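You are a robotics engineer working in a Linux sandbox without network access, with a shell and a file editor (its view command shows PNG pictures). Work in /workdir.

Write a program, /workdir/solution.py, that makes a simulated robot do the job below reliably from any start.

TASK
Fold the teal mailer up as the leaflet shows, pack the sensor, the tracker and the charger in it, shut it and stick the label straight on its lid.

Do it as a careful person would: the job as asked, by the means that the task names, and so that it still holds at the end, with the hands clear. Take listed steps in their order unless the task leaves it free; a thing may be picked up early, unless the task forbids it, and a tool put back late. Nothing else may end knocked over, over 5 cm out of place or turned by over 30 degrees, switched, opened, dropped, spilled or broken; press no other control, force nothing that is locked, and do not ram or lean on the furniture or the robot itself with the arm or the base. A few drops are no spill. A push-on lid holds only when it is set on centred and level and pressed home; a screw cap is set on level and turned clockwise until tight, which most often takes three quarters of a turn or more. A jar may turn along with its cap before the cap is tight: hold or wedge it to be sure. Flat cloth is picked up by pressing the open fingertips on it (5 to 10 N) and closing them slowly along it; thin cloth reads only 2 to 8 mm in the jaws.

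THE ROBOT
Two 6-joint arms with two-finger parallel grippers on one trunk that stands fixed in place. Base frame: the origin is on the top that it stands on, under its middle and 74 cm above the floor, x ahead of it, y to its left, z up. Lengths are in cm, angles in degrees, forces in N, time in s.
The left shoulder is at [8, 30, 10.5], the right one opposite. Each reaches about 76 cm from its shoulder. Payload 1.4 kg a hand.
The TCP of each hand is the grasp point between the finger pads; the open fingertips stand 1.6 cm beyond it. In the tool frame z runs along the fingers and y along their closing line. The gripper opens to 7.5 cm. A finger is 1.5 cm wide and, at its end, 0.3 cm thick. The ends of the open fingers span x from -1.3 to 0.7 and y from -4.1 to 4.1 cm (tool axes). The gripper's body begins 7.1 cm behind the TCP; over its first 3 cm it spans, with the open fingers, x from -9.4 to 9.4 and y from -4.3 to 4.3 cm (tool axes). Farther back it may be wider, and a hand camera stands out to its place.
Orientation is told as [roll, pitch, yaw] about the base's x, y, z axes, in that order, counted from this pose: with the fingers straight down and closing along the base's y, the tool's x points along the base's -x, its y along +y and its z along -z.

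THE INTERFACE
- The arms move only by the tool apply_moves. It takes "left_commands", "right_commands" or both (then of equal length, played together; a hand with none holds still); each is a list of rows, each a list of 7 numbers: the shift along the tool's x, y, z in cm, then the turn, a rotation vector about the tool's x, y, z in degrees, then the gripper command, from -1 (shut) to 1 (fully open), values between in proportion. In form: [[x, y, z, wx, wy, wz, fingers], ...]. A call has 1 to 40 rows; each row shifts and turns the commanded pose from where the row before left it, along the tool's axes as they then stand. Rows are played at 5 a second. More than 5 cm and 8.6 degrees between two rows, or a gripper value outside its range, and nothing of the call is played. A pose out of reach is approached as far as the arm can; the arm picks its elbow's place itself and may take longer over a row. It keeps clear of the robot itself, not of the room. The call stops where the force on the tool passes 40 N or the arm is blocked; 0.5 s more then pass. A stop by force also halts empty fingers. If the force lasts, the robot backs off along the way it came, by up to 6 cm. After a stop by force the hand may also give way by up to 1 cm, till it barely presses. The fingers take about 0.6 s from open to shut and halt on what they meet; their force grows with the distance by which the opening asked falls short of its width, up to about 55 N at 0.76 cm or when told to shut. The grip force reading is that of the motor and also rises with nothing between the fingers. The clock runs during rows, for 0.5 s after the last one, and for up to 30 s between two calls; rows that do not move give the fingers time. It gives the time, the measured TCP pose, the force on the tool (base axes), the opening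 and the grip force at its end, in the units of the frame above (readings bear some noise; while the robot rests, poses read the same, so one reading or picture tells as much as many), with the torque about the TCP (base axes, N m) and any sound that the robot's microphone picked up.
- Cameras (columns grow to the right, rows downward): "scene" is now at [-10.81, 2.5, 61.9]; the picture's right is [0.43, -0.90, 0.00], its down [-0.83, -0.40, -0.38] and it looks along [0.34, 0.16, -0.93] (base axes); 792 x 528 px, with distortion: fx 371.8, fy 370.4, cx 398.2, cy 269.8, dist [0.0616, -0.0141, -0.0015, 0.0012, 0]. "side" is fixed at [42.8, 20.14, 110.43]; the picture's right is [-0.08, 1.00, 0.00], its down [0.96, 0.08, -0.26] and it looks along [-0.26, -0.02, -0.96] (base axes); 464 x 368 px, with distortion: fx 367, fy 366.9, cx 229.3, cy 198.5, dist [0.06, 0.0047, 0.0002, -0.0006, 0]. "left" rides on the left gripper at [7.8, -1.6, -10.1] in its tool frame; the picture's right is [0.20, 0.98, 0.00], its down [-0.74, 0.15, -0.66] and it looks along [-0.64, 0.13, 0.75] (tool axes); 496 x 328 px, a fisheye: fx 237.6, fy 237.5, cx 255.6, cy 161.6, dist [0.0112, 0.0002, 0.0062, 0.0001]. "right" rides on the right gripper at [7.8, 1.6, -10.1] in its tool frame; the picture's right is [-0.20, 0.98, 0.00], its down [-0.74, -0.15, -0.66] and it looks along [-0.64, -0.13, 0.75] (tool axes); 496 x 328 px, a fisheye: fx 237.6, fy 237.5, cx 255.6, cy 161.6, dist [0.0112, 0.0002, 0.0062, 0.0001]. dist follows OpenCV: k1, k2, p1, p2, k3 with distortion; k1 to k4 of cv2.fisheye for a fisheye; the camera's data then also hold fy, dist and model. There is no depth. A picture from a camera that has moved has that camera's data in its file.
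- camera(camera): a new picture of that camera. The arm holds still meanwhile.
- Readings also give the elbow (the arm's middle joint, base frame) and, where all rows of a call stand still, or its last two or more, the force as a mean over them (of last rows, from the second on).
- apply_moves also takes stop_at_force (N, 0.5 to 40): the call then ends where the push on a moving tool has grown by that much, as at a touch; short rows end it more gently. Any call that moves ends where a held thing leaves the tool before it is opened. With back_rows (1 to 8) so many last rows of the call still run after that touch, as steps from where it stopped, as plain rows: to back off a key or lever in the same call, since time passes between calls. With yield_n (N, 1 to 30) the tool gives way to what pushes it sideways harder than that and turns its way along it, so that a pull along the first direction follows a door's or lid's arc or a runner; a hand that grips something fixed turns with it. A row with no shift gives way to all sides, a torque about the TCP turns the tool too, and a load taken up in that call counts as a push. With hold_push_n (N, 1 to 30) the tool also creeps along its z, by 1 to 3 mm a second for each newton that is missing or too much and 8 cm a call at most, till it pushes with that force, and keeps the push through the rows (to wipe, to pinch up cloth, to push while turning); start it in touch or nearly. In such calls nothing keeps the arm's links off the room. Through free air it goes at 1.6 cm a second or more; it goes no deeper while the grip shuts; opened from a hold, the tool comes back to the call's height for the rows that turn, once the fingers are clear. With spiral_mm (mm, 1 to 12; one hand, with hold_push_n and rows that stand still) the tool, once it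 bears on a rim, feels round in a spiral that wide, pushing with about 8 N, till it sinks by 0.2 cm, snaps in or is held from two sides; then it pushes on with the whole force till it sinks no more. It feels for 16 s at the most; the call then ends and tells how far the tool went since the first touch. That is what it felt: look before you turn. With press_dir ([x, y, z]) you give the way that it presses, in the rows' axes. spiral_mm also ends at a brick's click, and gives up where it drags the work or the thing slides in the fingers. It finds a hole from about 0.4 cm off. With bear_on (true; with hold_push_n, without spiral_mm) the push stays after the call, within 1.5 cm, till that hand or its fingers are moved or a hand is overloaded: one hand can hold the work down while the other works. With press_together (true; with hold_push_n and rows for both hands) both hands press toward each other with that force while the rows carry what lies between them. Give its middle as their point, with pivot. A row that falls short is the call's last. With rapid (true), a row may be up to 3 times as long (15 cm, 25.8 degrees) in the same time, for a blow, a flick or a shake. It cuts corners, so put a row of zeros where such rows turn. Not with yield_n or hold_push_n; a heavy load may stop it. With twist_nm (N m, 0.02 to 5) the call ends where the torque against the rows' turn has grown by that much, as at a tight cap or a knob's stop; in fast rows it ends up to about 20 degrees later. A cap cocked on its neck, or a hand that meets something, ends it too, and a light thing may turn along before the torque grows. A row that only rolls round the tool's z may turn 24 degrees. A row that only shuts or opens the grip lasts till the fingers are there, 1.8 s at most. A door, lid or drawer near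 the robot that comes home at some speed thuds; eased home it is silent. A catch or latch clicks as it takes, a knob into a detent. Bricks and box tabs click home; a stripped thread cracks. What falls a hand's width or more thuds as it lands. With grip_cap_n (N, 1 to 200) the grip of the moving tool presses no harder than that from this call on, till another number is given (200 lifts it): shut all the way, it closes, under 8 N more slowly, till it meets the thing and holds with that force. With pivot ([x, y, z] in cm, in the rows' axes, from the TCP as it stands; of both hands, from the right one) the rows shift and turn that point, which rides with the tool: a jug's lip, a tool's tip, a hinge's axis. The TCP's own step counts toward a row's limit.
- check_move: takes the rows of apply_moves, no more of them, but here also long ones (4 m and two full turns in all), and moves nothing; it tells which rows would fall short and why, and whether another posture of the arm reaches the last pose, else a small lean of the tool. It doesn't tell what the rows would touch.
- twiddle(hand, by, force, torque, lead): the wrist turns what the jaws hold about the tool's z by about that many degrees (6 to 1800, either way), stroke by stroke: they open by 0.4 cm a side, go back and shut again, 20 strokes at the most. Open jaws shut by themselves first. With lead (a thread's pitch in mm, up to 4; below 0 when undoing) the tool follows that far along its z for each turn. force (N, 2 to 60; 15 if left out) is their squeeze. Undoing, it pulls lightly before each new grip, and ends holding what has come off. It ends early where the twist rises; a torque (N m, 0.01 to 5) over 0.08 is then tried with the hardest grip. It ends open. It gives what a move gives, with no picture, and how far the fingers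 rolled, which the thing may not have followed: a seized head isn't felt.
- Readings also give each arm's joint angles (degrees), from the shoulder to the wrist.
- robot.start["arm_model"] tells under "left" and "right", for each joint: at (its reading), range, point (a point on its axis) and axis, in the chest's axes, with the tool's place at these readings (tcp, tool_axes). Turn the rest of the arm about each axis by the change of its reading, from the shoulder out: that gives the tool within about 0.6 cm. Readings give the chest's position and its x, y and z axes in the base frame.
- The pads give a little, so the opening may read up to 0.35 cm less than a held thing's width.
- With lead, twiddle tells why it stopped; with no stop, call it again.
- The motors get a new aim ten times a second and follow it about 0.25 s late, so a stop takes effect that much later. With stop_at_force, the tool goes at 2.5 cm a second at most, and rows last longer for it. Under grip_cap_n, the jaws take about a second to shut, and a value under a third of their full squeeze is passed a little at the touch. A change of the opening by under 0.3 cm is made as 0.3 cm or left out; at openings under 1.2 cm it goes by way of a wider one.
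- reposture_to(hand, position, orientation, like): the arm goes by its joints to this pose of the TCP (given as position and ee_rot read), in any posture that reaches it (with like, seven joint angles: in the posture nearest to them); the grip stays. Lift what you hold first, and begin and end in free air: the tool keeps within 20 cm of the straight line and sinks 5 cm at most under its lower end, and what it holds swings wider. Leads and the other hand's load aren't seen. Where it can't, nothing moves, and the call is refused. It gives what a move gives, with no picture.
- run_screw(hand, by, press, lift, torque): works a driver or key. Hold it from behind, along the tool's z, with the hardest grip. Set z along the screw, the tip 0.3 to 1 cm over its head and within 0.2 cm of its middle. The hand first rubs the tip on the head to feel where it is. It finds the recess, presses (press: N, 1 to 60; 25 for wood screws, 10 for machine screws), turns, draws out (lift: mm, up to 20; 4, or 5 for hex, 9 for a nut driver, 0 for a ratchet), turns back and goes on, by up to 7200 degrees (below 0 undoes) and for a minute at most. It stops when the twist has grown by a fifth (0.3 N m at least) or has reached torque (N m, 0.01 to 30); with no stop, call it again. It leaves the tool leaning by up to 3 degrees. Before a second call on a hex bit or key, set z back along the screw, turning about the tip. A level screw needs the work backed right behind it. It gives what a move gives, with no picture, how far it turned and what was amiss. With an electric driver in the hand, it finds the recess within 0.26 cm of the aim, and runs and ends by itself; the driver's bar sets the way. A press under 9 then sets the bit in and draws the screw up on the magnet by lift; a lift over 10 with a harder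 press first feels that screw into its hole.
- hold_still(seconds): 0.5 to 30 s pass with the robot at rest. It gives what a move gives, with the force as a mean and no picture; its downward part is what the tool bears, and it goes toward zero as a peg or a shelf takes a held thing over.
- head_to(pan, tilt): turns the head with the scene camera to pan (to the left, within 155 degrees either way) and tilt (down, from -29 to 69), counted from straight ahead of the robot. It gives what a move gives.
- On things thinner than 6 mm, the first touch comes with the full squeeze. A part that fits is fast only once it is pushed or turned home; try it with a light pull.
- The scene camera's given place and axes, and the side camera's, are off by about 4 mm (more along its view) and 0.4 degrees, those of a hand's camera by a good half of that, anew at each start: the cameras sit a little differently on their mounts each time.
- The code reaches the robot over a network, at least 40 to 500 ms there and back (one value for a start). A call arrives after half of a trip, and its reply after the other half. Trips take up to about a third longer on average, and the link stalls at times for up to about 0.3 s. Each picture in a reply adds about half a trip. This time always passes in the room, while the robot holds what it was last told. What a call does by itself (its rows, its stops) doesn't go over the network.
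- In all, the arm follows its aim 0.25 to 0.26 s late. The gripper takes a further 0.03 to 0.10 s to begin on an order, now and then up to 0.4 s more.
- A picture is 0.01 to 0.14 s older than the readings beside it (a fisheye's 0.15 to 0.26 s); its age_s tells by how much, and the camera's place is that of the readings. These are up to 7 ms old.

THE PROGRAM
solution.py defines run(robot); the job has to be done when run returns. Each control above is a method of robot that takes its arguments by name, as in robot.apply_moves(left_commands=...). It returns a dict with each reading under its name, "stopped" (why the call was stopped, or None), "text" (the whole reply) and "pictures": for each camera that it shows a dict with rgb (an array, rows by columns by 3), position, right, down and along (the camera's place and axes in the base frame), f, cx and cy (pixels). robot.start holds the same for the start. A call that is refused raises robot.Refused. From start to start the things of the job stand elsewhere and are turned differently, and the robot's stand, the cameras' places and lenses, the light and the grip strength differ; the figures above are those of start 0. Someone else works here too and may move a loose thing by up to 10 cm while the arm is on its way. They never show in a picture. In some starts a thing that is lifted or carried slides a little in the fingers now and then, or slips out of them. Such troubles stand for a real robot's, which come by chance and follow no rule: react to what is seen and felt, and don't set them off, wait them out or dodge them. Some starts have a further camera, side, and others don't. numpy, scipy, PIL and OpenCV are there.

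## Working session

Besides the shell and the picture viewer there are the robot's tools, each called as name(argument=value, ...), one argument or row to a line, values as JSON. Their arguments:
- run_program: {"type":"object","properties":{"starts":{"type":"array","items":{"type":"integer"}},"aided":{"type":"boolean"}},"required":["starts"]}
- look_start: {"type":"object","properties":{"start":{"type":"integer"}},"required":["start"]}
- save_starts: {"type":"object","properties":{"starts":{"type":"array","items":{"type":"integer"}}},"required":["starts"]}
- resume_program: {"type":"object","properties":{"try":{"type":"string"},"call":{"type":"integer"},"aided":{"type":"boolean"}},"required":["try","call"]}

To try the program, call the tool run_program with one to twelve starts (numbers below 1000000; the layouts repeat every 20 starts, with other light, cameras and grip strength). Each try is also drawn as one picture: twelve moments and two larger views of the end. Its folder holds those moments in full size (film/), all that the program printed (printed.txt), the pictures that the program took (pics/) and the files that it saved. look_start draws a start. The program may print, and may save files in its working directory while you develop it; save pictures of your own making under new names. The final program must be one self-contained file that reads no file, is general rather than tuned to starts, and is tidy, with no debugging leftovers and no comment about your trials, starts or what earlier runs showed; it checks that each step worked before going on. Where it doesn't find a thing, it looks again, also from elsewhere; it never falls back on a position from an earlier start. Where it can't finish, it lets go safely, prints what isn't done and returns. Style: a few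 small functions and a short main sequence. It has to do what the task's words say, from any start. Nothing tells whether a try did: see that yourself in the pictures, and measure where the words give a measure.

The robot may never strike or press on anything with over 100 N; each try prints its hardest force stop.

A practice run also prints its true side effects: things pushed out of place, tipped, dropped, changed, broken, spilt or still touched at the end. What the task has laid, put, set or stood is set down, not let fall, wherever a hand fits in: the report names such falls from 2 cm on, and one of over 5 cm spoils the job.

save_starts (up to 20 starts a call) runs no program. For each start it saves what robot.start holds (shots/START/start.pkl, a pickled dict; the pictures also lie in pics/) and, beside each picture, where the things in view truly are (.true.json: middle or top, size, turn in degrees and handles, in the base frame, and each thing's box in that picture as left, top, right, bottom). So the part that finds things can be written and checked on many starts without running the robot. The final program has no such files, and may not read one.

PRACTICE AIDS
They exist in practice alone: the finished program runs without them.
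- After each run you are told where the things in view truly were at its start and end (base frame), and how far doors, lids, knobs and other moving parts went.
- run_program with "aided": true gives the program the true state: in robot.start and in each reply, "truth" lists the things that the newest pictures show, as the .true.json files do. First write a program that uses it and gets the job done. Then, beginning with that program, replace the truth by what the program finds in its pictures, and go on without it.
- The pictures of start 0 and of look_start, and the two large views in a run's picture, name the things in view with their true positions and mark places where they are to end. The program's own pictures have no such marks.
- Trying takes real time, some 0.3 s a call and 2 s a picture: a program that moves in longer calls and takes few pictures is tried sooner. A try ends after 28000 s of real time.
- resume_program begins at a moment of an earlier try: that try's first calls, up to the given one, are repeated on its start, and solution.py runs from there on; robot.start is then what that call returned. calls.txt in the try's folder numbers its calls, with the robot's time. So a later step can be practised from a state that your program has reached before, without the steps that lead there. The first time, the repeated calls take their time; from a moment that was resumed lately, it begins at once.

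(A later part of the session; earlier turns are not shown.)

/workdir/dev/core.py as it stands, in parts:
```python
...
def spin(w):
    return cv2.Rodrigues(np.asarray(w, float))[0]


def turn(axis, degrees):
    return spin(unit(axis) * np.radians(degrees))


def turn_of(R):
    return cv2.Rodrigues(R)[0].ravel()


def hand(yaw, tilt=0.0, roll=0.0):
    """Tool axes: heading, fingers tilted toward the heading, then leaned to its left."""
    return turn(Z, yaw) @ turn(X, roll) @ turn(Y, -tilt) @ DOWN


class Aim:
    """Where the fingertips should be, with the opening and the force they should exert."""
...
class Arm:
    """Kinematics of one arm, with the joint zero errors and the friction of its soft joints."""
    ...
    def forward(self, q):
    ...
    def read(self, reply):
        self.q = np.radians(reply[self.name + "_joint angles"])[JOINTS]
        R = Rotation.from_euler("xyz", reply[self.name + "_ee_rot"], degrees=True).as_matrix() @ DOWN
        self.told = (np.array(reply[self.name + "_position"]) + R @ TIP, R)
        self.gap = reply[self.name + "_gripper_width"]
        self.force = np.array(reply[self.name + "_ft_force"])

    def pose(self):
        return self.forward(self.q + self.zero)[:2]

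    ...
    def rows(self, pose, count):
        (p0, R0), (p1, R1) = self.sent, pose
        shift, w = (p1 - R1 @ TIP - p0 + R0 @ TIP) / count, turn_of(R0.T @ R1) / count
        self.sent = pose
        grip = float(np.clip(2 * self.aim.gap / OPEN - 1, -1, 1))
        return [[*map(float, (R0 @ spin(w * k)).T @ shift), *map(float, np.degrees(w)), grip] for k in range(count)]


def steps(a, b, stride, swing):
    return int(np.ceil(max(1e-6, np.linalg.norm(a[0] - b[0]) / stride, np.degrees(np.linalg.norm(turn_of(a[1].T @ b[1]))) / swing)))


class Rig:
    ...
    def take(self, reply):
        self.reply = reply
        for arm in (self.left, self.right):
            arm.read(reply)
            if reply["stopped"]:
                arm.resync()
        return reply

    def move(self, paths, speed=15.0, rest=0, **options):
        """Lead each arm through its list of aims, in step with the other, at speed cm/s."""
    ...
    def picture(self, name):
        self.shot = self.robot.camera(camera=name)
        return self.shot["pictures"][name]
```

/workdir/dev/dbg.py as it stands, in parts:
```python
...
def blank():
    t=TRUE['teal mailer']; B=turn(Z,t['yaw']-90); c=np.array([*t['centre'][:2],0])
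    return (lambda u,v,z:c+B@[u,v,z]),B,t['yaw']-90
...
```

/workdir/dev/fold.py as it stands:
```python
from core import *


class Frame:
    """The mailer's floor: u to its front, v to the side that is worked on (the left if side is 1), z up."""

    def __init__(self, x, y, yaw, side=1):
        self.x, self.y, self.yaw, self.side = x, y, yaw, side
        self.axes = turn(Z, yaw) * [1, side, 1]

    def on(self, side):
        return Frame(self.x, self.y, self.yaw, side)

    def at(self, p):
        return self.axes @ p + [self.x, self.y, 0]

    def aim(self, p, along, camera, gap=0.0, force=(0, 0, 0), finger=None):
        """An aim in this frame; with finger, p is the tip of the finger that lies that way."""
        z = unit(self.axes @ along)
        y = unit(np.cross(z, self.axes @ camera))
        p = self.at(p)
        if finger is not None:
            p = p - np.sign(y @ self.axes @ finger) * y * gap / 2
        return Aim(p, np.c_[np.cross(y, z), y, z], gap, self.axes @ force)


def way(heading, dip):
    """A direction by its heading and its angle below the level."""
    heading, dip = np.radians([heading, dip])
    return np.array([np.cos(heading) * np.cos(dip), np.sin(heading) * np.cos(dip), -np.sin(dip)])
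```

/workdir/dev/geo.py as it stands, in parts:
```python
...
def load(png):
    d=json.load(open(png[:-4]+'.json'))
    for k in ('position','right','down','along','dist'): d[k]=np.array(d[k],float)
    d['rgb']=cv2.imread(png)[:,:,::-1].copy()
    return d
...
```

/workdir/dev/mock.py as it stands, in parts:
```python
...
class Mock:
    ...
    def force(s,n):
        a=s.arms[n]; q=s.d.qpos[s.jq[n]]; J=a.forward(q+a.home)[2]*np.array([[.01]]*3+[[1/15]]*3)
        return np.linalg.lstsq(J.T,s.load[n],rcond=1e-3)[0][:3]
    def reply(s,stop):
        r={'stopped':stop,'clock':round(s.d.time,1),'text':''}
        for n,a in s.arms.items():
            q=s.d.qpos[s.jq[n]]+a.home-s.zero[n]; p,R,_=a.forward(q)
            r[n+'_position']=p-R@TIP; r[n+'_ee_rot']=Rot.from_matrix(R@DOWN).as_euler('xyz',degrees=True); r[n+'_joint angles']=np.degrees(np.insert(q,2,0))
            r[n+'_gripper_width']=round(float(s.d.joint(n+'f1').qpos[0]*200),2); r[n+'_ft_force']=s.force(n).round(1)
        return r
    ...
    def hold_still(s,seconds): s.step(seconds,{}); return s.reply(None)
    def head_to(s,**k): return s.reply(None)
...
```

```bash
cd /workdir/dev; cat > harness.py <<'E'

import os, pickle, time
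np.set_printoptions(precision=2, suppress=True, linewidth=220)
TRUE = {}


class Counting:
    """Dev only: counts the calls, and keeps the truth and readings beside each picture."""
    def __init__(s, robot, n=0): s.robot, s.n, s.start, s.Refused, s.log, s.last = robot, n, robot.start, robot.Refused, [], robot.start
    def __getattr__(s, name):
        def call(**k):
            s.n += 1
            r = getattr(s.robot, name)(**k)
            if 'truth' in r: TRUE.update({t['name']: t for t in r['truth']})
            if name == 'camera':
                s.log.append((s.n, k['camera'], r.get('truth'), s.last.get('left_joint angles'), s.last.get('right_joint angles')))
            elif name != 'check_move':
                s.last = r
                odd = [f'{k[:18]}: {str(v)[:110]}' for k, v in r.items() if v and ('reach' in k or 'sound' in k or 'hear' in k or k == 'stopped')]
                if odd: print('     !', s.n, r['clock'], *odd)
            return r
        return call


def show(rig, *arms, tag=''):
    for a in arms:
        p, R = a.pose()
        print(rig.robot.n, rig.reply['clock'], tag, a.name[0], 'aim', a.aim.p.round(1), 'err', (p - a.aim.p).round(1), np.degrees(turn_of(R @ a.aim.R.T)).round(), 'F', a.force.round(), 'w', a.gap)


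SHORT = {'right': '+', 'left': '-', 'wall': '', 'front ear': 'fe', 'back ear': 'be', 'lid wing': 'wing', ' ': ''}
def truth(rig, tag='', cameras=('scene',)):
    seen = {}
    for c in cameras:
        if c in rig.robot.start.get('pictures', {}) or c != 'side' or getattr(rig, 'has_side', False):
            rig.picture(c); seen.update({t['name']: t for t in rig.shot.get('truth', [])})
    out = []
    for n, t in seen.items():
        if n == 'teal mailer': out.insert(0, f"box {t['centre']} {t['yaw'] - 90:.0f} tilt {t['tilt']}")
        elif n.startswith('teal') and abs(t.get('now', 0)) > 1.5:
            n = n[12:]
            for a, b in SHORT.items(): n = n.replace(a, b)
            out.append(f"{n} {t['now']:.0f}")
    print('  T', rig.robot.n, tag, *sorted(out, key=lambda s: not s.startswith('box')), sep=' ')


def mark(start):
    return (start['clock'], tuple(start['left_joint angles']), tuple(start['right_joint angles']))


def run(robot):
    state = None
    if robot.start['clock'] > 0:
        import glob
        for path in sorted(glob.glob('/workdir/runs/*/ck_*.mark'), reverse=True):
            if open(path).read() == repr(mark(robot.start)):
                state = pickle.load(open(path[:-5] + '.pkl', 'rb')); print('resumed', path); break
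    if state is None:
        robot = Counting(robot); job = Job(robot); done = 0
        job.has_side = 'side' in robot.start['pictures']
    else:
        done, n, fields, arms = state
        robot = Counting(robot, n); job = Job.__new__(Job); job.__dict__.update(thaw(fields, job)); job.robot = robot
    try:
        for k, step in list(enumerate(STEPS))[done:LAST]:
            t0 = time.process_time()
            step(job)
            job.take(robot.hold_still(seconds=0.5))
            pickle.dump((k + 1, robot.n, freeze({a: b for a, b in job.__dict__.items() if a not in ('robot', 'shot')}), None), open(f'ck_{k + 1}.pkl', 'wb'))
            open(f'ck_{k + 1}.mark', 'w').write(repr(mark(job.reply)))
            print(f'== {k + 1} {getattr(step, "__name__", "")} call {robot.n} t {job.reply["clock"]} cpu {time.process_time() - t0:.0f}')
    except Stuck as why:
        print('STUCK', why)
    finally:
        pickle.dump(robot.log, open('log.pkl', 'wb'))


def freeze(x):
    if isinstance(x, dict): return {k: freeze(v) for k, v in x.items()}
    if isinstance(x, (list, tuple)): return type(x)(freeze(v) for v in x)
    if type(x).__name__ in globals() and hasattr(x, '__dict__'): return {'__class__': type(x).__name__, **freeze(x.__dict__)}
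    return x


def thaw(x, job):
    if isinstance(x, dict):
        x = {k: thaw(v, job) for k, v in x.items()}
        if '__class__' in x:
            c = globals()[x.pop('__class__')]; o = c.__new__(c); o.__dict__.update(x); return o
        return x
    if isinstance(x, (list, tuple)): return type(x)(thaw(v, job) for v in x)
    return x
E
cat > exp.py <<'E'

class Job(Rig):
    pass
VIEWS=[(((25,19,11),(-85,25,0)),((25,2,11),(90,25,0))),
       (((35,17,7),(-100,30,-10)),((34,0,8),(105,35,20))),
       (((36,14,10),(-120,20,15)),((37,-2,12),(125,25,0))),
       (((24,16,8),(-60,10,20)),((21,-1,8),(75,15,-20))),
       (((31,24,16),(-45,25,10)),((30,7,15),(60,25,-10))),
       (((22,22,10),(-75,5,0)),((15,3,12),(90,20,-10)))]
def views(job):
    job.robot.head_to(pan=0,tilt=69)
    data=[('scene',job.picture('scene'),None)]
    for pair in VIEWS:
        job.move({arm:Aim(p,hand(*h)) for arm,(p,h) in zip((job.left,job.right),pair)},rest=2)
        data+=[(arm.name,job.picture(arm.name),arm.q) for arm in (job.left,job.right)]
    pickle.dump((job.robot.start,data,TRUE),open('views.pkl','wb'))
    print(os.getcwd(),os.path.exists('/workdir/dev/core.py'))
STEPS=[views]; LAST=9
E
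cat > build.sh <<'E'
#!/bin/bash
cd /workdir/dev; cat core.py $(ls see.py 2>/dev/null) <(grep -v '^from core' fold.py) $(ls steps.py 2>/dev/null) harness.py exp.py | grep -v '^from core\|^from see\|^from fold' > ../solution.py; python3 -c "import sys; sys.path.insert(0,'..'); import solution"
E
chmod +x build.sh; ./build.sh
```

```text
(no output)
```

run_program(
  starts=[11,7,12,19],
  aided=true,
)

```text
start 11: the program ran to its end; ended at 19 s after 21 calls; force stops 0; side effects: none; picture: runs/015_start11/film.png
truly, at the start (base frame, cm): teal mailer middle [25.8, 9.1, 0.2], turned 92.0 degrees; sensor middle [24.7, -21.1, 0.9], turned 88.0 degrees; teal mailer inside top [25.4, 9.1, 0.3], turned 92.0 degrees; tracker middle [13.4, -19.8, 0.9], turned 118.0 degrees; charger middle [1.3, -14.4, 0.9], turned 87.0 degrees; label middle [13.2, 53.2, 7.5], turned 119.0 degrees; teal mailer right front ear middle [34.1, 21.3, 0.2], turned to -0.0 degrees (shut 90.0, open 0.0); teal mailer right inner wall middle [25.3, 29.0, 0.2], turned to 0.0 degrees (shut 90.0, open 0.0); teal mailer right wall top middle [25.4, 25.6, 0.2], turned to 0.0 degrees (shut 90.0, open 0.0); teal mailer right outer wall middle [25.5, 22.1, 0.2], turned to -0.0 degrees (shut 90.0, open 0.0); teal mailer front wall middle [34.6, 9.3, 0.2], turned to -0.0 degrees (shut 90.0, open 0.0); teal mailer left inner wall middle [26.4, -10.8, 0.2], turned to 0.0 degrees (shut 90.0, open 0.0); teal mailer right back ear middle [16.8, 20.8, 0.2], turned to 0.0 degrees (shut 90.0, open 0.0); teal mailer left wall top middle [26.3, -7.4, 0.2], turned to 0.0 degrees (shut 90.0, open 0.0); teal mailer left front ear middle [34.8, -2.6, 0.2], turned to -0.0 degrees (shut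 90.0, open 0.0); teal mailer left outer wall middle [26.2, -3.9, 0.2], turned to -0.0 degrees (shut 90.0, open 0.0)
truly, at the end (base frame, cm): teal mailer middle [25.8, 9.1, 0.2], turned 92.0 degrees; sensor middle [24.7, -21.1, 0.9], turned 88.0 degrees; teal mailer inside top [25.4, 9.1, 0.3], turned 92.0 degrees; tracker middle [13.4, -19.8, 0.9], turned 118.0 degrees; charger middle [1.3, -14.4, 0.9], turned 87.0 degrees; label middle [13.2, 53.2, 7.5], turned 119.0 degrees; teal mailer right outer wall middle [25.5, 22.1, 0.2], turned to -0.0 degrees (shut 90.0, open 0.0); teal mailer right wall top middle [25.4, 25.6, 0.2], turned to 0.0 degrees (shut 90.0, open 0.0); teal mailer right front ear middle [34.1, 21.3, 0.2], turned to -0.0 degrees (shut 90.0, open 0.0); teal mailer right inner wall middle [25.3, 29.0, 0.2], turned to 0.0 degrees (shut 90.0, open 0.0); teal mailer right back ear middle [16.8, 20.8, 0.2], turned to 0.0 degrees (shut 90.0, open 0.0); teal mailer left back ear middle [17.5, -3.1, 0.2], turned to 0.0 degrees (shut 90.0, open 0.0); teal mailer back wall middle [17.0, 8.8, 0.2], turned to -0.0 degrees (shut 90.0, open 0.0); teal mailer left outer wall middle [26.2, -3.9, 0.2], turned to -0.0 degrees (shut 90.0, open 0.0); teal mailer left lid wing middle [8.7, -2.4, 0.2], turned to 0.0 degrees (shut 90.0, open 0.0); teal mailer front wall middle [34.6, 9.3, 0.2], turned to -0.0 degrees (shut 90.0, open 0.0)
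truly, parts that move: teal mailer right front ear turns from 90 (shut) to 0 (open) degrees: -0 at the start, -0 to -0 on the way, -0 at the end; teal mailer right inner wall turns from 90 (shut) to 0 (open) degrees: 0 at the start, 0 to 0 on the way, 0 at the end; teal mailer right wall top turns from 90 (shut) to 0 (open) degrees: 0 at the start, 0 to 0 on the way, 0 at the end; teal mailer right outer wall turns from 90 (shut) to 0 (open) degrees: -0 at the start, -0 to -0 on the way, -0 at the end; teal mailer front wall turns from 90 (shut) to 0 (open) degrees: -0 at the start, -0 to -0 on the way, -0 at the end; teal mailer left inner wall turns from 90 (shut) to 0 (open) degrees: 0 at the start, 0 to 0 on the way, 0 at the end; teal mailer right back ear turns from 90 (shut) to 0 (open) degrees: 0 at the start, 0 to 0 on the way, 0 at the end; teal mailer left wall top turns from 90 (shut) to 0 (open) degrees: 0 at the start, 0 to 0 on the way, 0 at the end
     ! 12 12.4 left hand out of r: row 8 (row 8: the arm would meet the other arm; short by 1.0 cm and 5.0 degrees)
/workdir/runs/015_start11 True
== 1 views call 21 t 18.7 cpu 0

start 7: the program ran to its end; ended at 25 s after 21 calls; force stops 0; side effects: none; picture: runs/015_start7/film.png
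truly, at the start (base frame, cm): teal mailer middle [17.1, 16.6, 0.2], turned 87.0 degrees; sensor middle [26.5, -7.6, 0.9], turned 92.0 degrees; teal mailer inside top [16.7, 16.6, 0.3], turned 87.0 degrees; tracker middle [15.0, -15.1, 0.9], turned 79.0 degrees; charger middle [0.7, -12.3, 0.9], turned 131.0 degrees; label middle [10.2, 59.8, 7.5], turned 126.0 degrees; teal mailer right front ear middle [26.5, 28.0, 0.2], turned to -0.0 degrees (shut 90.0, open 0.0); teal mailer front wall middle [25.9, 16.0, 0.2], turned to 0.0 degrees (shut 90.0, open 0.0); teal mailer right outer wall middle [17.9, 29.5, 0.2], turned to -0.0 degrees (shut 90.0, open 0.0); teal mailer right wall top middle [18.1, 33.0, 0.2], turned to 0.0 degrees (shut 90.0, open 0.0); teal mailer right inner wall middle [18.3, 36.4, 0.2], turned to 0.0 degrees (shut 90.0, open 0.0); teal mailer left front ear middle [25.1, 4.1, 0.2], turned to -0.0 degrees (shut 90.0, open 0.0); teal mailer right back ear middle [9.2, 29.0, 0.2], turned to 0.0 degrees (shut 90.0, open 0.0); teal mailer back wall middle [8.3, 17.1, 0.2], turned to -0.0 degrees (shut 90.0, open 0.0); teal mailer left outer wall middle [16.4, 3.6, 0.2], turned to -0.0 degrees (shut 90.0, open 0.0); teal mailer left inner wall middle [16.0, -3.3, 0.2], turned to 0.0 degrees (shut 90.0, open 0.0)
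truly, at the end (base frame, cm): teal mailer middle [17.1, 16.6, 0.2], turned 87.0 degrees; sensor middle [26.5, -7.6, 0.9], turned 92.0 degrees; teal mailer inside top [16.7, 16.6, 0.3], turned 87.0 degrees; tracker middle [15.0, -15.1, 0.9], turned 79.0 degrees; charger middle [0.7, -12.3, 0.9], turned 131.0 degrees; label middle [10.2, 59.8, 7.5], turned 126.0 degrees; teal mailer front wall middle [25.9, 16.0, 0.2], turned to 0.0 degrees (shut 90.0, open 0.0); teal mailer right front ear middle [26.5, 28.0, 0.2], turned to -0.0 degrees (shut 90.0, open 0.0); teal mailer left outer wall middle [16.4, 3.6, 0.2], turned to -0.0 degrees (shut 90.0, open 0.0); teal mailer left wall top middle [16.2, 0.1, 0.2], turned to 0.0 degrees (shut 90.0, open 0.0); teal mailer right outer wall middle [17.9, 29.5, 0.2], turned to -0.0 degrees (shut 90.0, open 0.0); teal mailer left inner wall middle [16.0, -3.3, 0.2], turned to 0.0 degrees (shut 90.0, open 0.0); teal mailer left front ear middle [25.1, 4.1, 0.2], turned to -0.0 degrees (shut 90.0, open 0.0); teal mailer right wall top middle [18.1, 33.0, 0.2], turned to 0.0 degrees (shut 90.0, open 0.0); teal mailer left back ear middle [7.8, 5.1, 0.2], turned to 0.0 degrees (shut 90.0, open 0.0); teal mailer right inner wall middle [18.3, 36.4, 0.2], turned to 0.0 degrees (shut 90.0, open 0.0)
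truly, parts that move: teal mailer right front ear turns from 90 (shut) to 0 (open) degrees: -0 at the start, -0 to -0 on the way, -0 at the end; teal mailer front wall turns from 90 (shut) to 0 (open) degrees: 0 at the start, 0 to 0 on the way, 0 at the end; teal mailer right outer wall turns from 90 (shut) to 0 (open) degrees: -0 at the start, -0 to -0 on the way, -0 at the end; teal mailer right wall top turns from 90 (shut) to 0 (open) degrees: 0 at the start, 0 to 0 on the way, 0 at the end; teal mailer right inner wall turns from 90 (shut) to 0 (open) degrees: 0 at the start, 0 to 0 on the way, 0 at the end; teal mailer left front ear turns from 90 (shut) to 0 (open) degrees: -0 at the start, -0 to -0 on the way, -0 at the end; teal mailer right back ear turns from 90 (shut) to 0 (open) degrees: 0 at the start, 0 to 0 on the way, 0 at the end; teal mailer back wall turns from 90 (shut) to 0 (open) degrees: -0 at the start, -0 to -0 on the way, -0 at the end
     ! 12 16.0 left hand out of r: row 8 (row 8: the arm would meet the other arm; short by 0.9 cm and 5.0 degrees)
/workdir/runs/015_start7 True
== 1 views call 21 t 24.9 cpu 0

start 12: the program ran to its end; ended at 22 s after 21 calls; force stops 0; side effects: none; picture: runs/015_start12/film.png
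truly, at the start (base frame, cm): teal mailer middle [21.9, 18.1, 0.2], turned 119.0 degrees; sensor middle [22.1, -15.2, 0.9], turned 74.0 degrees; teal mailer inside top [21.6, 17.9, 0.3], turned 119.0 degrees; tracker middle [13.0, -16.4, 0.9], turned 87.0 degrees; charger middle [3.3, -10.4, 0.9], turned 64.0 degrees; label middle [14.9, 51.8, 7.5], turned 59.0 degrees; teal mailer front wall middle [29.7, 22.2, 0.2], turned to 0.0 degrees (shut 90.0, open 0.0); teal mailer right front ear middle [23.8, 32.7, 0.2], turned to -0.0 degrees (shut 90.0, open 0.0); teal mailer left front ear middle [35.3, 11.7, 0.2], turned to -0.0 degrees (shut 90.0, open 0.0); teal mailer right outer wall middle [15.7, 29.5, 0.2], turned to -0.0 degrees (shut 90.0, open 0.0); teal mailer left outer wall middle [28.2, 6.6, 0.2], turned to -0.0 degrees (shut 90.0, open 0.0); teal mailer right wall top middle [14.1, 32.5, 0.2], turned to 0.0 degrees (shut 90.0, open 0.0); teal mailer left wall top middle [29.8, 3.6, 0.2], turned to 0.0 degrees (shut 90.0, open 0.0); teal mailer right inner wall middle [12.4, 35.6, 0.2], turned to 0.0 degrees (shut 90.0, open 0.0); teal mailer left inner wall middle [31.5, 0.6, 0.2], turned to 0.0 degrees (shut 90.0, open 0.0); teal mailer back wall middle [14.2, 13.8, 0.2], turned to -0.0 degrees (shut 90.0, open 0.0)
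truly, at the end (base frame, cm): teal mailer middle [21.9, 18.1, 0.2], turned 119.0 degrees; sensor middle [22.1, -15.2, 0.9], turned 74.0 degrees; teal mailer inside top [21.6, 17.9, 0.3], turned 119.0 degrees; tracker middle [13.0, -16.4, 0.9], turned 87.0 degrees; charger middle [3.3, -10.4, 0.9], turned 64.0 degrees; label middle [14.9, 51.8, 7.5], turned 59.0 degrees; teal mailer front wall middle [29.7, 22.2, 0.2], turned to 0.0 degrees (shut 90.0, open 0.0); teal mailer left back ear middle [20.1, 3.4, 0.2], turned to 0.0 degrees (shut 90.0, open 0.0); teal mailer right front ear middle [23.8, 32.7, 0.2], turned to -0.0 degrees (shut 90.0, open 0.0); teal mailer left lid wing middle [11.9, 0.0, 0.2], turned to 0.0 degrees (shut 90.0, open 0.0); teal mailer right outer wall middle [15.7, 29.5, 0.2], turned to -0.0 degrees (shut 90.0, open 0.0); teal mailer left front ear middle [35.3, 11.7, 0.2], turned to -0.0 degrees (shut 90.0, open 0.0); teal mailer left outer wall middle [28.2, 6.6, 0.2], turned to -0.0 degrees (shut 90.0, open 0.0); teal mailer left wall top middle [29.8, 3.6, 0.2], turned to 0.0 degrees (shut 90.0, open 0.0); teal mailer back wall middle [14.2, 13.8, 0.2], turned to -0.0 degrees (shut 90.0, open 0.0); teal mailer left inner wall middle [31.5, 0.6, 0.2], turned to 0.0 degrees (shut 90.0, open 0.0)
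truly, parts that move: teal mailer front wall turns from 90 (shut) to 0 (open) degrees: 0 at the start, 0 to 0 on the way, 0 at the end; teal mailer right front ear turns from 90 (shut) to 0 (open) degrees: -0 at the start, -0 to -0 on the way, -0 at the end; teal mailer left front ear turns from 90 (shut) to 0 (open) degrees: -0 at the start, -0 to -0 on the way, -0 at the end; teal mailer right outer wall turns from 90 (shut) to 0 (open) degrees: -0 at the start, -0 to -0 on the way, -0 at the end; teal mailer left outer wall turns from 90 (shut) to 0 (open) degrees: -0 at the start, -0 to -0 on the way, -0 at the end; teal mailer right wall top turns from 90 (shut) to 0 (open) degrees: 0 at the start, 0 to 0 on the way, 0 at the end; teal mailer left wall top turns from 90 (shut) to 0 (open) degrees: 0 at the start, 0 to 0 on the way, 0 at the end; teal mailer right inner wall turns from 90 (shut) to 0 (open) degrees: 0 at the start, 0 to 0 on the way, 0 at the end
     ! 12 14.3 left hand out of r: row 8 (row 8: the arm would meet the other arm; short by 1.2 cm and 6.0 degrees)
/workdir/runs/015_start12 True
== 1 views call 21 t 22.0 cpu 0

start 19: the program ran to its end; ended at 28 s after 21 calls; force stops 0; side effects: none; picture: runs/015_start19/film.png
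truly, at the start (base frame, cm): teal mailer middle [21.4, 17.8, 0.2], turned 63.0 degrees; sensor middle [22.4, -6.0, 0.9], turned 99.0 degrees; teal mailer inside top [21.0, 17.9, 0.3], turned 63.0 degrees; tracker middle [24.0, -15.1, 0.9], turned 115.0 degrees; charger middle [7.7, -10.0, 0.9], turned 86.0 degrees; label middle [8.6, 51.9, 7.5], turned 65.0 degrees; teal mailer right front ear middle [34.5, 24.6, 0.2], turned to -0.0 degrees (shut 90.0, open 0.0); teal mailer right inner wall middle [30.4, 35.5, 0.2], turned to 0.0 degrees (shut 90.0, open 0.0); teal mailer right wall top middle [28.8, 32.5, 0.2], turned to 0.0 degrees (shut 90.0, open 0.0); teal mailer right outer wall middle [27.2, 29.4, 0.2], turned to -0.0 degrees (shut 90.0, open 0.0); teal mailer front wall middle [29.2, 13.8, 0.2], turned to 0.0 degrees (shut 90.0, open 0.0); teal mailer right back ear middle [19.1, 32.4, 0.2], turned to 0.0 degrees (shut 90.0, open 0.0); teal mailer back wall middle [13.5, 21.7, 0.2], turned to -0.0 degrees (shut 90.0, open 0.0); teal mailer right lid wing middle [10.8, 35.5, 0.2], turned to 0.0 degrees (shut 90.0, open 0.0); teal mailer left front ear middle [23.7, 3.2, 0.2], turned to -0.0 degrees (shut 90.0, open 0.0); teal mailer left outer wall middle [15.5, 6.2, 0.2], turned to -0.0 degrees (shut 90.0, open 0.0)
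truly, at the end (base frame, cm): teal mailer middle [21.4, 17.8, 0.2], turned 63.0 degrees; sensor middle [22.4, -6.0, 0.9], turned 99.0 degrees; teal mailer inside top [21.0, 17.9, 0.3], turned 63.0 degrees; tracker middle [24.0, -15.1, 0.9], turned 115.0 degrees; charger middle [7.7, -10.0, 0.9], turned 86.0 degrees; label middle [8.6, 51.9, 7.5], turned 65.0 degrees; teal mailer right outer wall middle [27.2, 29.4, 0.2], turned to -0.0 degrees (shut 90.0, open 0.0); teal mailer right front ear middle [34.5, 24.6, 0.2], turned to -0.0 degrees (shut 90.0, open 0.0); teal mailer front wall middle [29.2, 13.8, 0.2], turned to 0.0 degrees (shut 90.0, open 0.0); teal mailer right wall top middle [28.8, 32.5, 0.2], turned to 0.0 degrees (shut 90.0, open 0.0); teal mailer left wall top middle [14.0, 3.1, 0.2], turned to 0.0 degrees (shut 90.0, open 0.0); teal mailer left front ear middle [23.7, 3.2, 0.2], turned to -0.0 degrees (shut 90.0, open 0.0); teal mailer left inner wall middle [12.4, 0.0, 0.2], turned to 0.0 degrees (shut 90.0, open 0.0); teal mailer left outer wall middle [15.5, 6.2, 0.2], turned to -0.0 degrees (shut 90.0, open 0.0); teal mailer right back ear middle [19.1, 32.4, 0.2], turned to 0.0 degrees (shut 90.0, open 0.0); teal mailer right inner wall middle [30.4, 35.5, 0.2], turned to 0.0 degrees (shut 90.0, open 0.0)
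truly, parts that move: teal mailer right front ear turns from 90 (shut) to 0 (open) degrees: -0 at the start, -0 to -0 on the way, -0 at the end; teal mailer right inner wall turns from 90 (shut) to 0 (open) degrees: 0 at the start, 0 to 0 on the way, 0 at the end; teal mailer right wall top turns from 90 (shut) to 0 (open) degrees: 0 at the start, 0 to 0 on the way, 0 at the end; teal mailer right outer wall turns from 90 (shut) to 0 (open) degrees: -0 at the start, -0 to -0 on the way, -0 at the end; teal mailer front wall turns from 90 (shut) to 0 (open) degrees: 0 at the start, 0 to 0 on the way, 0 at the end; teal mailer right back ear turns from 90 (shut) to 0 (open) degrees: 0 at the start, 0 to 0 on the way, 0 at the end; teal mailer back wall turns from 90 (shut) to 0 (open) degrees: -0 at the start, -0 to -0 on the way, -0 at the end; teal mailer right lid wing turns from 90 (shut) to 0 (open) degrees: 0 at the start, 0 to 0 on the way, 0 at the end
     ! 12 17.3 left hand out of r: row 8 (row 8: the arm would meet the other arm; short by 1.0 cm and 5.0 degrees)
/workdir/runs/015_start19 True
== 1 views call 21 t 27.4 cpu 0
```

```bash
cd /workdir/dev; cat > see.py <<'E'
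from core import *

HALF_OUTLINE = [(11.93, 0), (11.93, 9.48), (11.75, 9.6), (11.7, 12.2), (10.25, 14.6), (5.65, 14.6), (5.65, 16.12),
                (5.35, 16.3), (5.05, 23.0), (-5.05, 23.0), (-5.35, 16.3), (-5.65, 16.12), (-5.65, 14.6),
                (-10.25, 14.6), (-11.7, 12.2), (-11.75, 9.6), (-11.95, 8.9), (-12.3, 9.6), (-13.0, 11.0),
                (-14.6, 12.6), (-16.9, 14.1), (-20.4, 14.1), (-22.2, 8.8), (-23.0, 8.65), (-23.0, 8.3),
                (-26.6, 8.3), (-27.6, 8.0), (-28.35, 7.3), (-28.65, 6.3), (-28.65, 0)]


class View:
    """A picture with its lens and its place; axes holds right, down and along as columns."""

    def __init__(self, picture):
        self.rgb = picture["rgb"]
        self.place = np.array(picture["position"], float)
        self.axes = np.array([picture["right"], picture["down"], picture["along"]], float).T
        self.K = np.array([[picture["f"], 0, picture["cx"]], [0, picture["fy"], picture["cy"]], [0, 0, 1]])
        self.dist, self.fisheye = np.array(picture["dist"], float), picture["model"] == "fisheye"

    def project(self, points):
        x, y, z = np.moveaxis((np.asarray(points, float) - self.place) @ self.axes, -1, 0)
        k = self.dist
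        if self.fisheye:
            r = np.hypot(x, y) + 1e-9
            t = np.minimum(np.arctan2(r, z), 1.7)
            scale = t * (1 + k[0] * t ** 2 + k[1] * t ** 4 + k[2] * t ** 6 + k[3] * t ** 8) / r
            u, v = x * scale, y * scale
        else:
            x, y = x / np.maximum(z, 1e-3), y / np.maximum(z, 1e-3)
            r = np.minimum(x * x + y * y, 2.5)
            scale = 1 + k[0] * r + k[1] * r ** 2 + k[4] * r ** 3
            u = x * scale + 2 * k[2] * x * y + k[3] * (r + 2 * x * x)
            v = y * scale + k[2] * (r + 2 * y * y) + 2 * k[3] * x * y
        return np.stack([self.K[0, 0] * u + self.K[0, 2], self.K[1, 1] * v + self.K[1, 2]], -1)

    def rays(self, pixels):
        """Directions in the camera's own axes."""
        undo = cv2.fisheye.undistortPoints if self.fisheye else cv2.undistortPoints
        flat = undo(np.asarray(pixels, float).reshape(-1, 1, 2), self.K, self.dist).reshape(-1, 2)
        rays = np.c_[flat, np.ones(len(flat))]
        return rays / np.linalg.norm(rays, axis=1, keepdims=True)

    def plan(self, xs, ys, z):
        """The picture as seen from above on the level z, with x down the rows."""
        grid = np.stack([*np.meshgrid(xs, ys, indexing="ij"), np.full((len(xs), len(ys)), z)], -1)
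        at = self.project(grid).astype(np.float32)
        return cv2.remap(self.rgb, at[..., 0], at[..., 1], cv2.INTER_CUBIC)


def tealness(rgb):
    r, g, b = np.moveaxis(cv2.GaussianBlur(rgb.astype(np.float32), (0, 0), 0.7), -1, 0)
    return np.minimum(g, b + 0.15 * g) - r


def card_border(view):
    """Pixels where the teal card ends against something that is not the dark robot."""
    teal, level = tealness(view.rgb), view.rgb.max(2).astype(np.float32)
    sure = cv2.morphologyEx(((teal > 0.25 * level) & (teal > 14)).astype(np.uint8), cv2.MORPH_OPEN, np.ones((3, 3)))
    count, labels, stats, _ = cv2.connectedComponentsWithStats(sure)
    big = np.isin(labels, 1 + np.nonzero(stats[1:, 4] > 0.2 * stats[1:, 4].max(initial=1))[0]).astype(np.uint8)
    contours = cv2.findContours(big, cv2.RETR_EXTERNAL, cv2.CHAIN_APPROX_NONE)[0]
    pixels = np.vstack([np.zeros((0, 2))] + [c[::3, 0] for c in contours])
    slope = np.gradient(cv2.GaussianBlur(big.astype(np.float32), (0, 0), 2))
    out = -np.stack([map_coordinates(s, pixels.T[::-1], order=1) for s in slope[::-1]], -1)
    out /= np.linalg.norm(out, axis=1, keepdims=True) + 1e-9
    offsets = np.arange(-4, 6.01, 0.5)
    line = (pixels[:, None] + offsets[:, None] * out[:, None]).T[::-1]
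    profile, light = (map_coordinates(image, line, order=1, cval=np.nan).T for image in (teal, level))
    inner, outer = profile[:, :2].mean(1), profile[:, -3:].mean(1)
    share = np.clip((profile - outer[:, None]) / (inner - outer + 1e-9)[:, None], 0, 1)
    good = (outer < 0.3 * inner) & (light[:, -3:].mean(1) > 0.55 * light[:, :2].mean(1))
    return (pixels + out * (offsets[0] - 0.25 + 0.5 * share.sum(1))[:, None])[good]


def outline_field():
    """Signed distance to the flat blank's outline, 20 cells a centimetre, from u = -40 and v = 0."""
    inside = np.zeros((1300, 700), np.uint8)
    corners = (np.array(HALF_OUTLINE)[:, ::-1] + [0, 40]) * 20
    cv2.fillPoly(inside, [np.round(corners * 16).astype(np.int32)], 1, shift=4)
    out, within = (cv2.distanceTransform(mask, cv2.DIST_L2, 0) for mask in (1 - inside, inside))
    return cv2.GaussianBlur((out - within + inside) / 20, (0, 0), 1)


OUTLINE = outline_field()


def off_outline(place, axes, rays, pose):
    """By what angle each ray misses the outline of the flat blank that lies at pose (x, y, yaw)."""
    rays = rays @ axes.T
    reach = (0.25 - place[2]) / np.minimum(rays[:, 2], -0.05)
    u, v, _ = ((place + rays * reach[:, None] - [pose[0], pose[1], 0]) @ turn(Z, pose[2])).T
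    miss = map_coordinates(OUTLINE, [(u + 40) * 20, np.abs(v) * 20], order=1, mode="nearest")
    return miss / reach * np.sqrt(np.maximum(-rays[:, 2], 0.05))


def find_flat(view):
    """Pose of the flat blank by search over the table."""
    rays = view.rays(card_border(view))
    down = rays @ view.axes.T
    spots = view.place + down * (-view.place[2] / down[:, 2:])
    rays = rays[spots[:, 0] > -12]
    if len(rays) < 60:
        return None
    middle = np.median(spots[spots[:, 0] > -12], 0)
    fits = [least_squares(lambda pose: off_outline(view.place, view.axes, rays, pose) * 60,
                          [*(middle + turn(Z, yaw) @ [4, 0, 0])[:2], yaw], loss="cauchy", f_scale=0.7, x_scale=[1, 1, 3])
            for yaw in range(-75, 76, 15)]
    best = min(fits, key=lambda fit: fit.cost)
    return best.x if np.mean(np.abs(best.fun) < 0.5) > 0.5 else None


def shifted(place, axes, error):
    return place + axes @ error[:3], axes @ spin(np.radians(error[3:]))


def hand_camera(arm, view, q, zero, mount):
    """Where a hand's camera truly was when the joints read q."""
    (p0, R0, _), (p, R, _) = arm.forward(q), arm.forward(q + zero)
    return shifted(p + R @ R0.T @ (view.place - p0), R @ R0.T @ view.axes, mount)


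def calibrate(arms, scene, shots, pose):
    """Fit joint zeros, camera mounts and the blank's pose to pictures of the flat blank."""
    rays = [view.rays(card_border(view)) for view in [scene] + [view for _, view, _ in shots]]
    spread = np.r_[[9.0] * 3, [0.4] * 6, ([2.0] * 6 + [0.2] * 3 + [0.25] * 3) * 2]
    first = np.r_[pose, np.zeros(30)]

    def misses(x):
        cameras = [shifted(scene.place, scene.axes, x[3:9])]
        for arm, view, q in shots:
            own = x[9:].reshape(2, 12)[arms.index(arm)]
            cameras.append(hand_camera(arm, view, q, np.radians(own[:6]), own[6:]))
        return np.concatenate([off_outline(*camera, r, x[:3]) for camera, r in zip(cameras, rays)])

    x = first
    for width in (0.04, 0.015, 0.006, 0.003):
        cost = lambda x: np.r_[np.arcsinh(misses(x) / width * 2) * 0.06, (x - first) / spread]
        x = least_squares(cost, x, x_scale=spread, max_nfev=12, diff_step=None).x
    return x, misses(x)
E
cat > tc.py <<'E'
import pickle,sys,time,glob
from see import *
np.set_printoptions(precision=2,suppress=True,linewidth=200)
for f in sorted(glob.glob(sys.argv[1])):
    st,data,T=pickle.load(open(f,'rb')); arms=[Arm(st,'left'),Arm(st,'right')]
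    t0=time.time(); scene=View(data[0][1]); pose=find_flat(scene); t1=time.time()
    shots=[(arms[n=='right'],View(p),q) for n,p,q in data[1:]]
    x,m=calibrate(arms,scene,shots,pose); t=T['teal mailer']
    print(f[8:-10],'true',t['centre'][:2],t['yaw']-90,'scene',pose,'fit',x[:3],'cam',x[3:9],f'{t1-t0:.1f} {time.time()-t1:.1f}s n',len(m),'med px',(np.median(np.abs(m))*237).round(2),'in',np.mean(np.abs(m)<.006).round(2))
    print('   L',x[9:15],x[15:21],'R',x[21:27],x[27:])
E
python3 tc.py '../runs/015*/views.pkl'
```

```text
015_start11 true [25.8, 9.1] 2.0 scene [26.27  8.57  1.89] fit [26.47  8.83  1.11] cam [-0.11 -0.06  0.04  0.06 -0.15  0.1 ] 0.1 4.8s n 2209 med px 1.26 in 0.54
   L [ 1.53 -0.12 -0.58 -3.08  0.56 -1.11] [-0.07 -0.01  0.05  0.01 -0.02  0.08] R [-0.49  0.32  0.52  0.01  1.85  3.27] [-0.04  0.01  0.05  0.02 -0.06  0.03]
015_start12 true [21.9, 18.1] 29.0 scene [22.74 17.97 28.55] fit [21.47 17.61 27.59] cam [ 0.03  0.28  0.01 -0.36  0.07 -0.02] 0.1 5.1s n 2145 med px 0.89 in 0.68
   L [ 0.11  0.05  0.32  0.73 -1.52  0.21] [ 0.1   0.06 -0.11 -0.05  0.06 -0.01] R [-0.95  0.09  2.44  0.74 -2.04 -1.15] [-0.03 -0.01 -0.   -0.01 -0.01 -0.04]
015_start19 true [21.4, 17.8] -27.0 scene [ 20.99  17.56 -26.78] fit [ 20.57  17.19 -27.37] cam [ 0.09  0.14 -0.05 -0.14  0.08  0.02] 0.1 5.6s n 1940 med px 0.58 in 0.85
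   L [ 0.84  0.02  0.78  0.37  0.18 -2.57] [ 0.03  0.05  0.02 -0.01  0.03  0.07] R [-0.02 -0.21  1.5   1.7   0.97 -0.97] [ 0.03  0.01  0.06 -0.   -0.05 -0.08]
015_start7 true [17.1, 16.6] -3.0 scene [17.94 16.86 -3.97] fit [18.08 16.31 -3.36] cam [ 0.15 -0.04  0.18  0.03  0.23 -0.05] 0.1 5.0s n 1881 med px 0.74 in 0.71
   L [ 0.03  0.19 -0.6  -2.23 -1.84 -3.26] [ 0.04 -0.04 -0.06 -0.01 -0.03  0.06] R [ 1.19  0.14 -0.17 -2.68  2.8  -1.89] [ 0.03  0.03 -0.01  0.03 -0.   -0.08]
```

```bash
cd /workdir/dev; python3 - <<'E'
s=open('see.py').read()
a=s.index('    x = first\n    for width'); 
s=s[:a]+'''    x = robust_fit(misses, first, spread, np.geomspace(0.05, 0.003, 30))
    return x, misses(x)
'''
s=s.replace('def shifted(','''def robust_fit(misses, first, spread, widths, trust=0.2):
    """Gauss-Newton steps that heed only misses of about each width, and keep near the first guess."""
    x = np.array(first, float)
    for width in widths:
        miss = misses(x)
        slopes = np.stack([(misses(x + step) - miss) * 50 for step in np.diag(spread) / 50], 1)
        weights = trust / min(width, 2 * widths[-1]) ** 2 / (1 + (miss / width) ** 2) ** 2
        normal = slopes.T @ (slopes * weights[:, None]) + np.eye(len(x))
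        x -= spread * np.linalg.solve(normal, slopes.T @ (weights * miss) + (x - first) / spread)
    return x


def shifted(''')
open('see.py','w').write(s)
E
python3 tc.py '../runs/015*/views.pkl'
```

```text
015_start11 true [25.8, 9.1] 2.0 scene [26.27  8.57  1.89] fit [26.78  8.74 -0.4 ] cam [-0.15 -0.21  0.26  0.09 -0.18  0.82] 0.1 3.2s n 2209 med px 0.8 in 0.72
   L [ 2.34  0.07  0.02 -4.49  0.71 -2.11] [-0.01  0.15 -0.13 -0.19  0.05  0.08] R [-0.74 -0.14  1.55 -0.46  2.15  5.02] [-0.07  0.2   0.01 -0.08 -0.3  -0.14]
015_start12 true [21.9, 18.1] 29.0 scene [22.74 17.97 28.55] fit [21.42 17.72 28.18] cam [ 0.09  0.54 -0.4  -0.59  0.05  0.17] 0.1 3.2s n 2145 med px 0.57 in 0.78
   L [ 0.   -0.01  1.11  0.21 -1.52  0.45] [ 0.23  0.3  -0.34 -0.17  0.14  0.02] R [-1.3   0.1   1.98  1.13 -2.81 -2.06] [-0.08 -0.11  0.13  0.19 -0.26 -0.22]
015_start19 true [21.4, 17.8] -27.0 scene [ 20.99  17.56 -26.78] fit [ 20.46  17.33 -27.51] cam [ 0.08  0.3  -0.26 -0.27  0.07  0.44] 0.1 3.3s n 1940 med px 0.44 in 0.86
   L [ 1.11  0.06  1.37  0.01  0.31 -2.75] [ 0.03  0.23 -0.04 -0.19  0.1   0.13] R [ 0.17 -0.21  1.41  1.8   0.9  -0.73] [ 0.1   0.02  0.12  0.   -0.23 -0.26]
015_start7 true [17.1, 16.6] -3.0 scene [17.94 16.86 -3.97] fit [18.54 16.02 -3.37] cam [ 0.25 -0.37  0.78  0.16  0.46 -0.23] 0.1 2.7s n 1881 med px 0.39 in 0.86
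   L [-0.58  0.74 -0.29 -3.12 -2.77 -3.8 ] [ 0.21  0.17 -0.34  0.13  0.14  0.11] R [ 0.51  0.11  0.44 -3.32  2.77 -2.38] [ 0.13  0.26 -0.23  0.01 -0.06 -0.15]
```

```bash
cd /workdir/dev; sed -i 's|(misses(x + step) - miss) \* 50 for step in np.diag(spread) / 50|(misses(x + step) - miss) * 500 for step in np.diag(spread) / 500|; s|return cv2.GaussianBlur((out - within + inside) / 20, (0, 0), 1)|return cv2.GaussianBlur((out - within + inside - 0.5).astype(float) / 20, (0, 0), 1)|' see.py
cat >> tc.py <<'E'
    if len(sys.argv)>2:
        S=22; im=np.full((46*S,52*S,3),255,np.uint8); px=lambda P:np.c_[(26-P[:,1])*S,(15-P[:,0])*S]
        O=np.array(HALF_OUTLINE); O=np.r_[O,O[::-1]*[1,-1]]; cv2.polylines(im,[(px(O)*16).round().astype(np.int32)],True,(0,0,0),1,cv2.LINE_AA,4)
        for arm,view,q in [(None,scene,None)]+shots:
            if arm: own=x[9:].reshape(2,12)[arms.index(arm)]; pl,ax=hand_camera(arm,view,q,np.radians(own[:6]),own[6:])
            else: pl,ax=shifted(view.place,view.axes,x[3:9])
            r=view.rays(card_border(view))@ax.T; P=(pl+r*((.25-pl[2])/r[:,2:])-[x[0],x[1],0])@turn(Z,x[2])
            for p in px(P): cv2.circle(im,tuple(np.clip(p*16,-9e4,9e4).astype(int).tolist()),24,(0,160,0) if not arm else (0,0,255) if arm.name=='left' else (255,0,0),-1,cv2.LINE_AA,4)
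        cv2.imwrite('../view/m.png',im)
E
python3 tc.py '../runs/015*/views.pkl'; python3 tc.py '../runs/015*11/views.pkl' 1 >/dev/null
```

```text
015_start11 true [25.8, 9.1] 2.0 scene [26.27  8.57  1.89] fit [26.72  8.6  -0.62] cam [-0.09 -0.19  0.18  0.1  -0.11  0.74] 0.1 2.8s n 2209 med px 0.79 in 0.73
   L [ 2.54  0.1  -0.06 -4.48  0.67 -2.13] [-0.    0.16 -0.12 -0.17  0.04  0.08] R [-0.87 -0.21  1.55 -0.38  2.17  5.12] [ 0.01  0.15 -0.03 -0.08 -0.29 -0.16]
015_start12 true [21.9, 18.1] 29.0 scene [22.74 17.98 28.57] fit [21.45 17.68 28.17] cam [ 0.12  0.54 -0.46 -0.58  0.07  0.18] 0.1 2.8s n 2145 med px 0.56 in 0.77
   L [ 0.02  0.1   0.91  0.32 -1.53  0.45] [ 0.24  0.27 -0.33 -0.16  0.15  0.02] R [-1.39  0.01  2.07  1.1  -2.81 -2.07] [-0.09 -0.14  0.1   0.18 -0.24 -0.21]
015_start19 true [21.4, 17.8] -27.0 scene [ 21.    17.57 -26.77] fit [ 20.5   17.36 -27.51] cam [ 0.1   0.29 -0.3  -0.24  0.06  0.44] 0.1 2.8s n 1940 med px 0.45 in 0.87
   L [ 1.03  0.09  1.24  0.13  0.3  -2.82] [ 0.04  0.21 -0.06 -0.16  0.13  0.14] R [ 0.1  -0.17  1.38  1.78  0.89 -0.73] [ 0.13  0.04  0.1   0.   -0.23 -0.28]
015_start7 true [17.1, 16.6] -3.0 scene [17.95 16.88 -3.94] fit [18.54 15.97 -3.37] cam [ 0.28 -0.36  0.7   0.17  0.49 -0.22] 0.1 2.8s n 1881 med px 0.4 in 0.86
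   L [-0.55  0.82 -0.46 -3.03 -2.8  -3.78] [ 0.22  0.15 -0.33  0.15  0.15  0.12] R [ 0.46  0.07  0.5  -3.36  2.75 -2.41] [ 0.14  0.24 -0.3   0.01 -0.04 -0.15]
```

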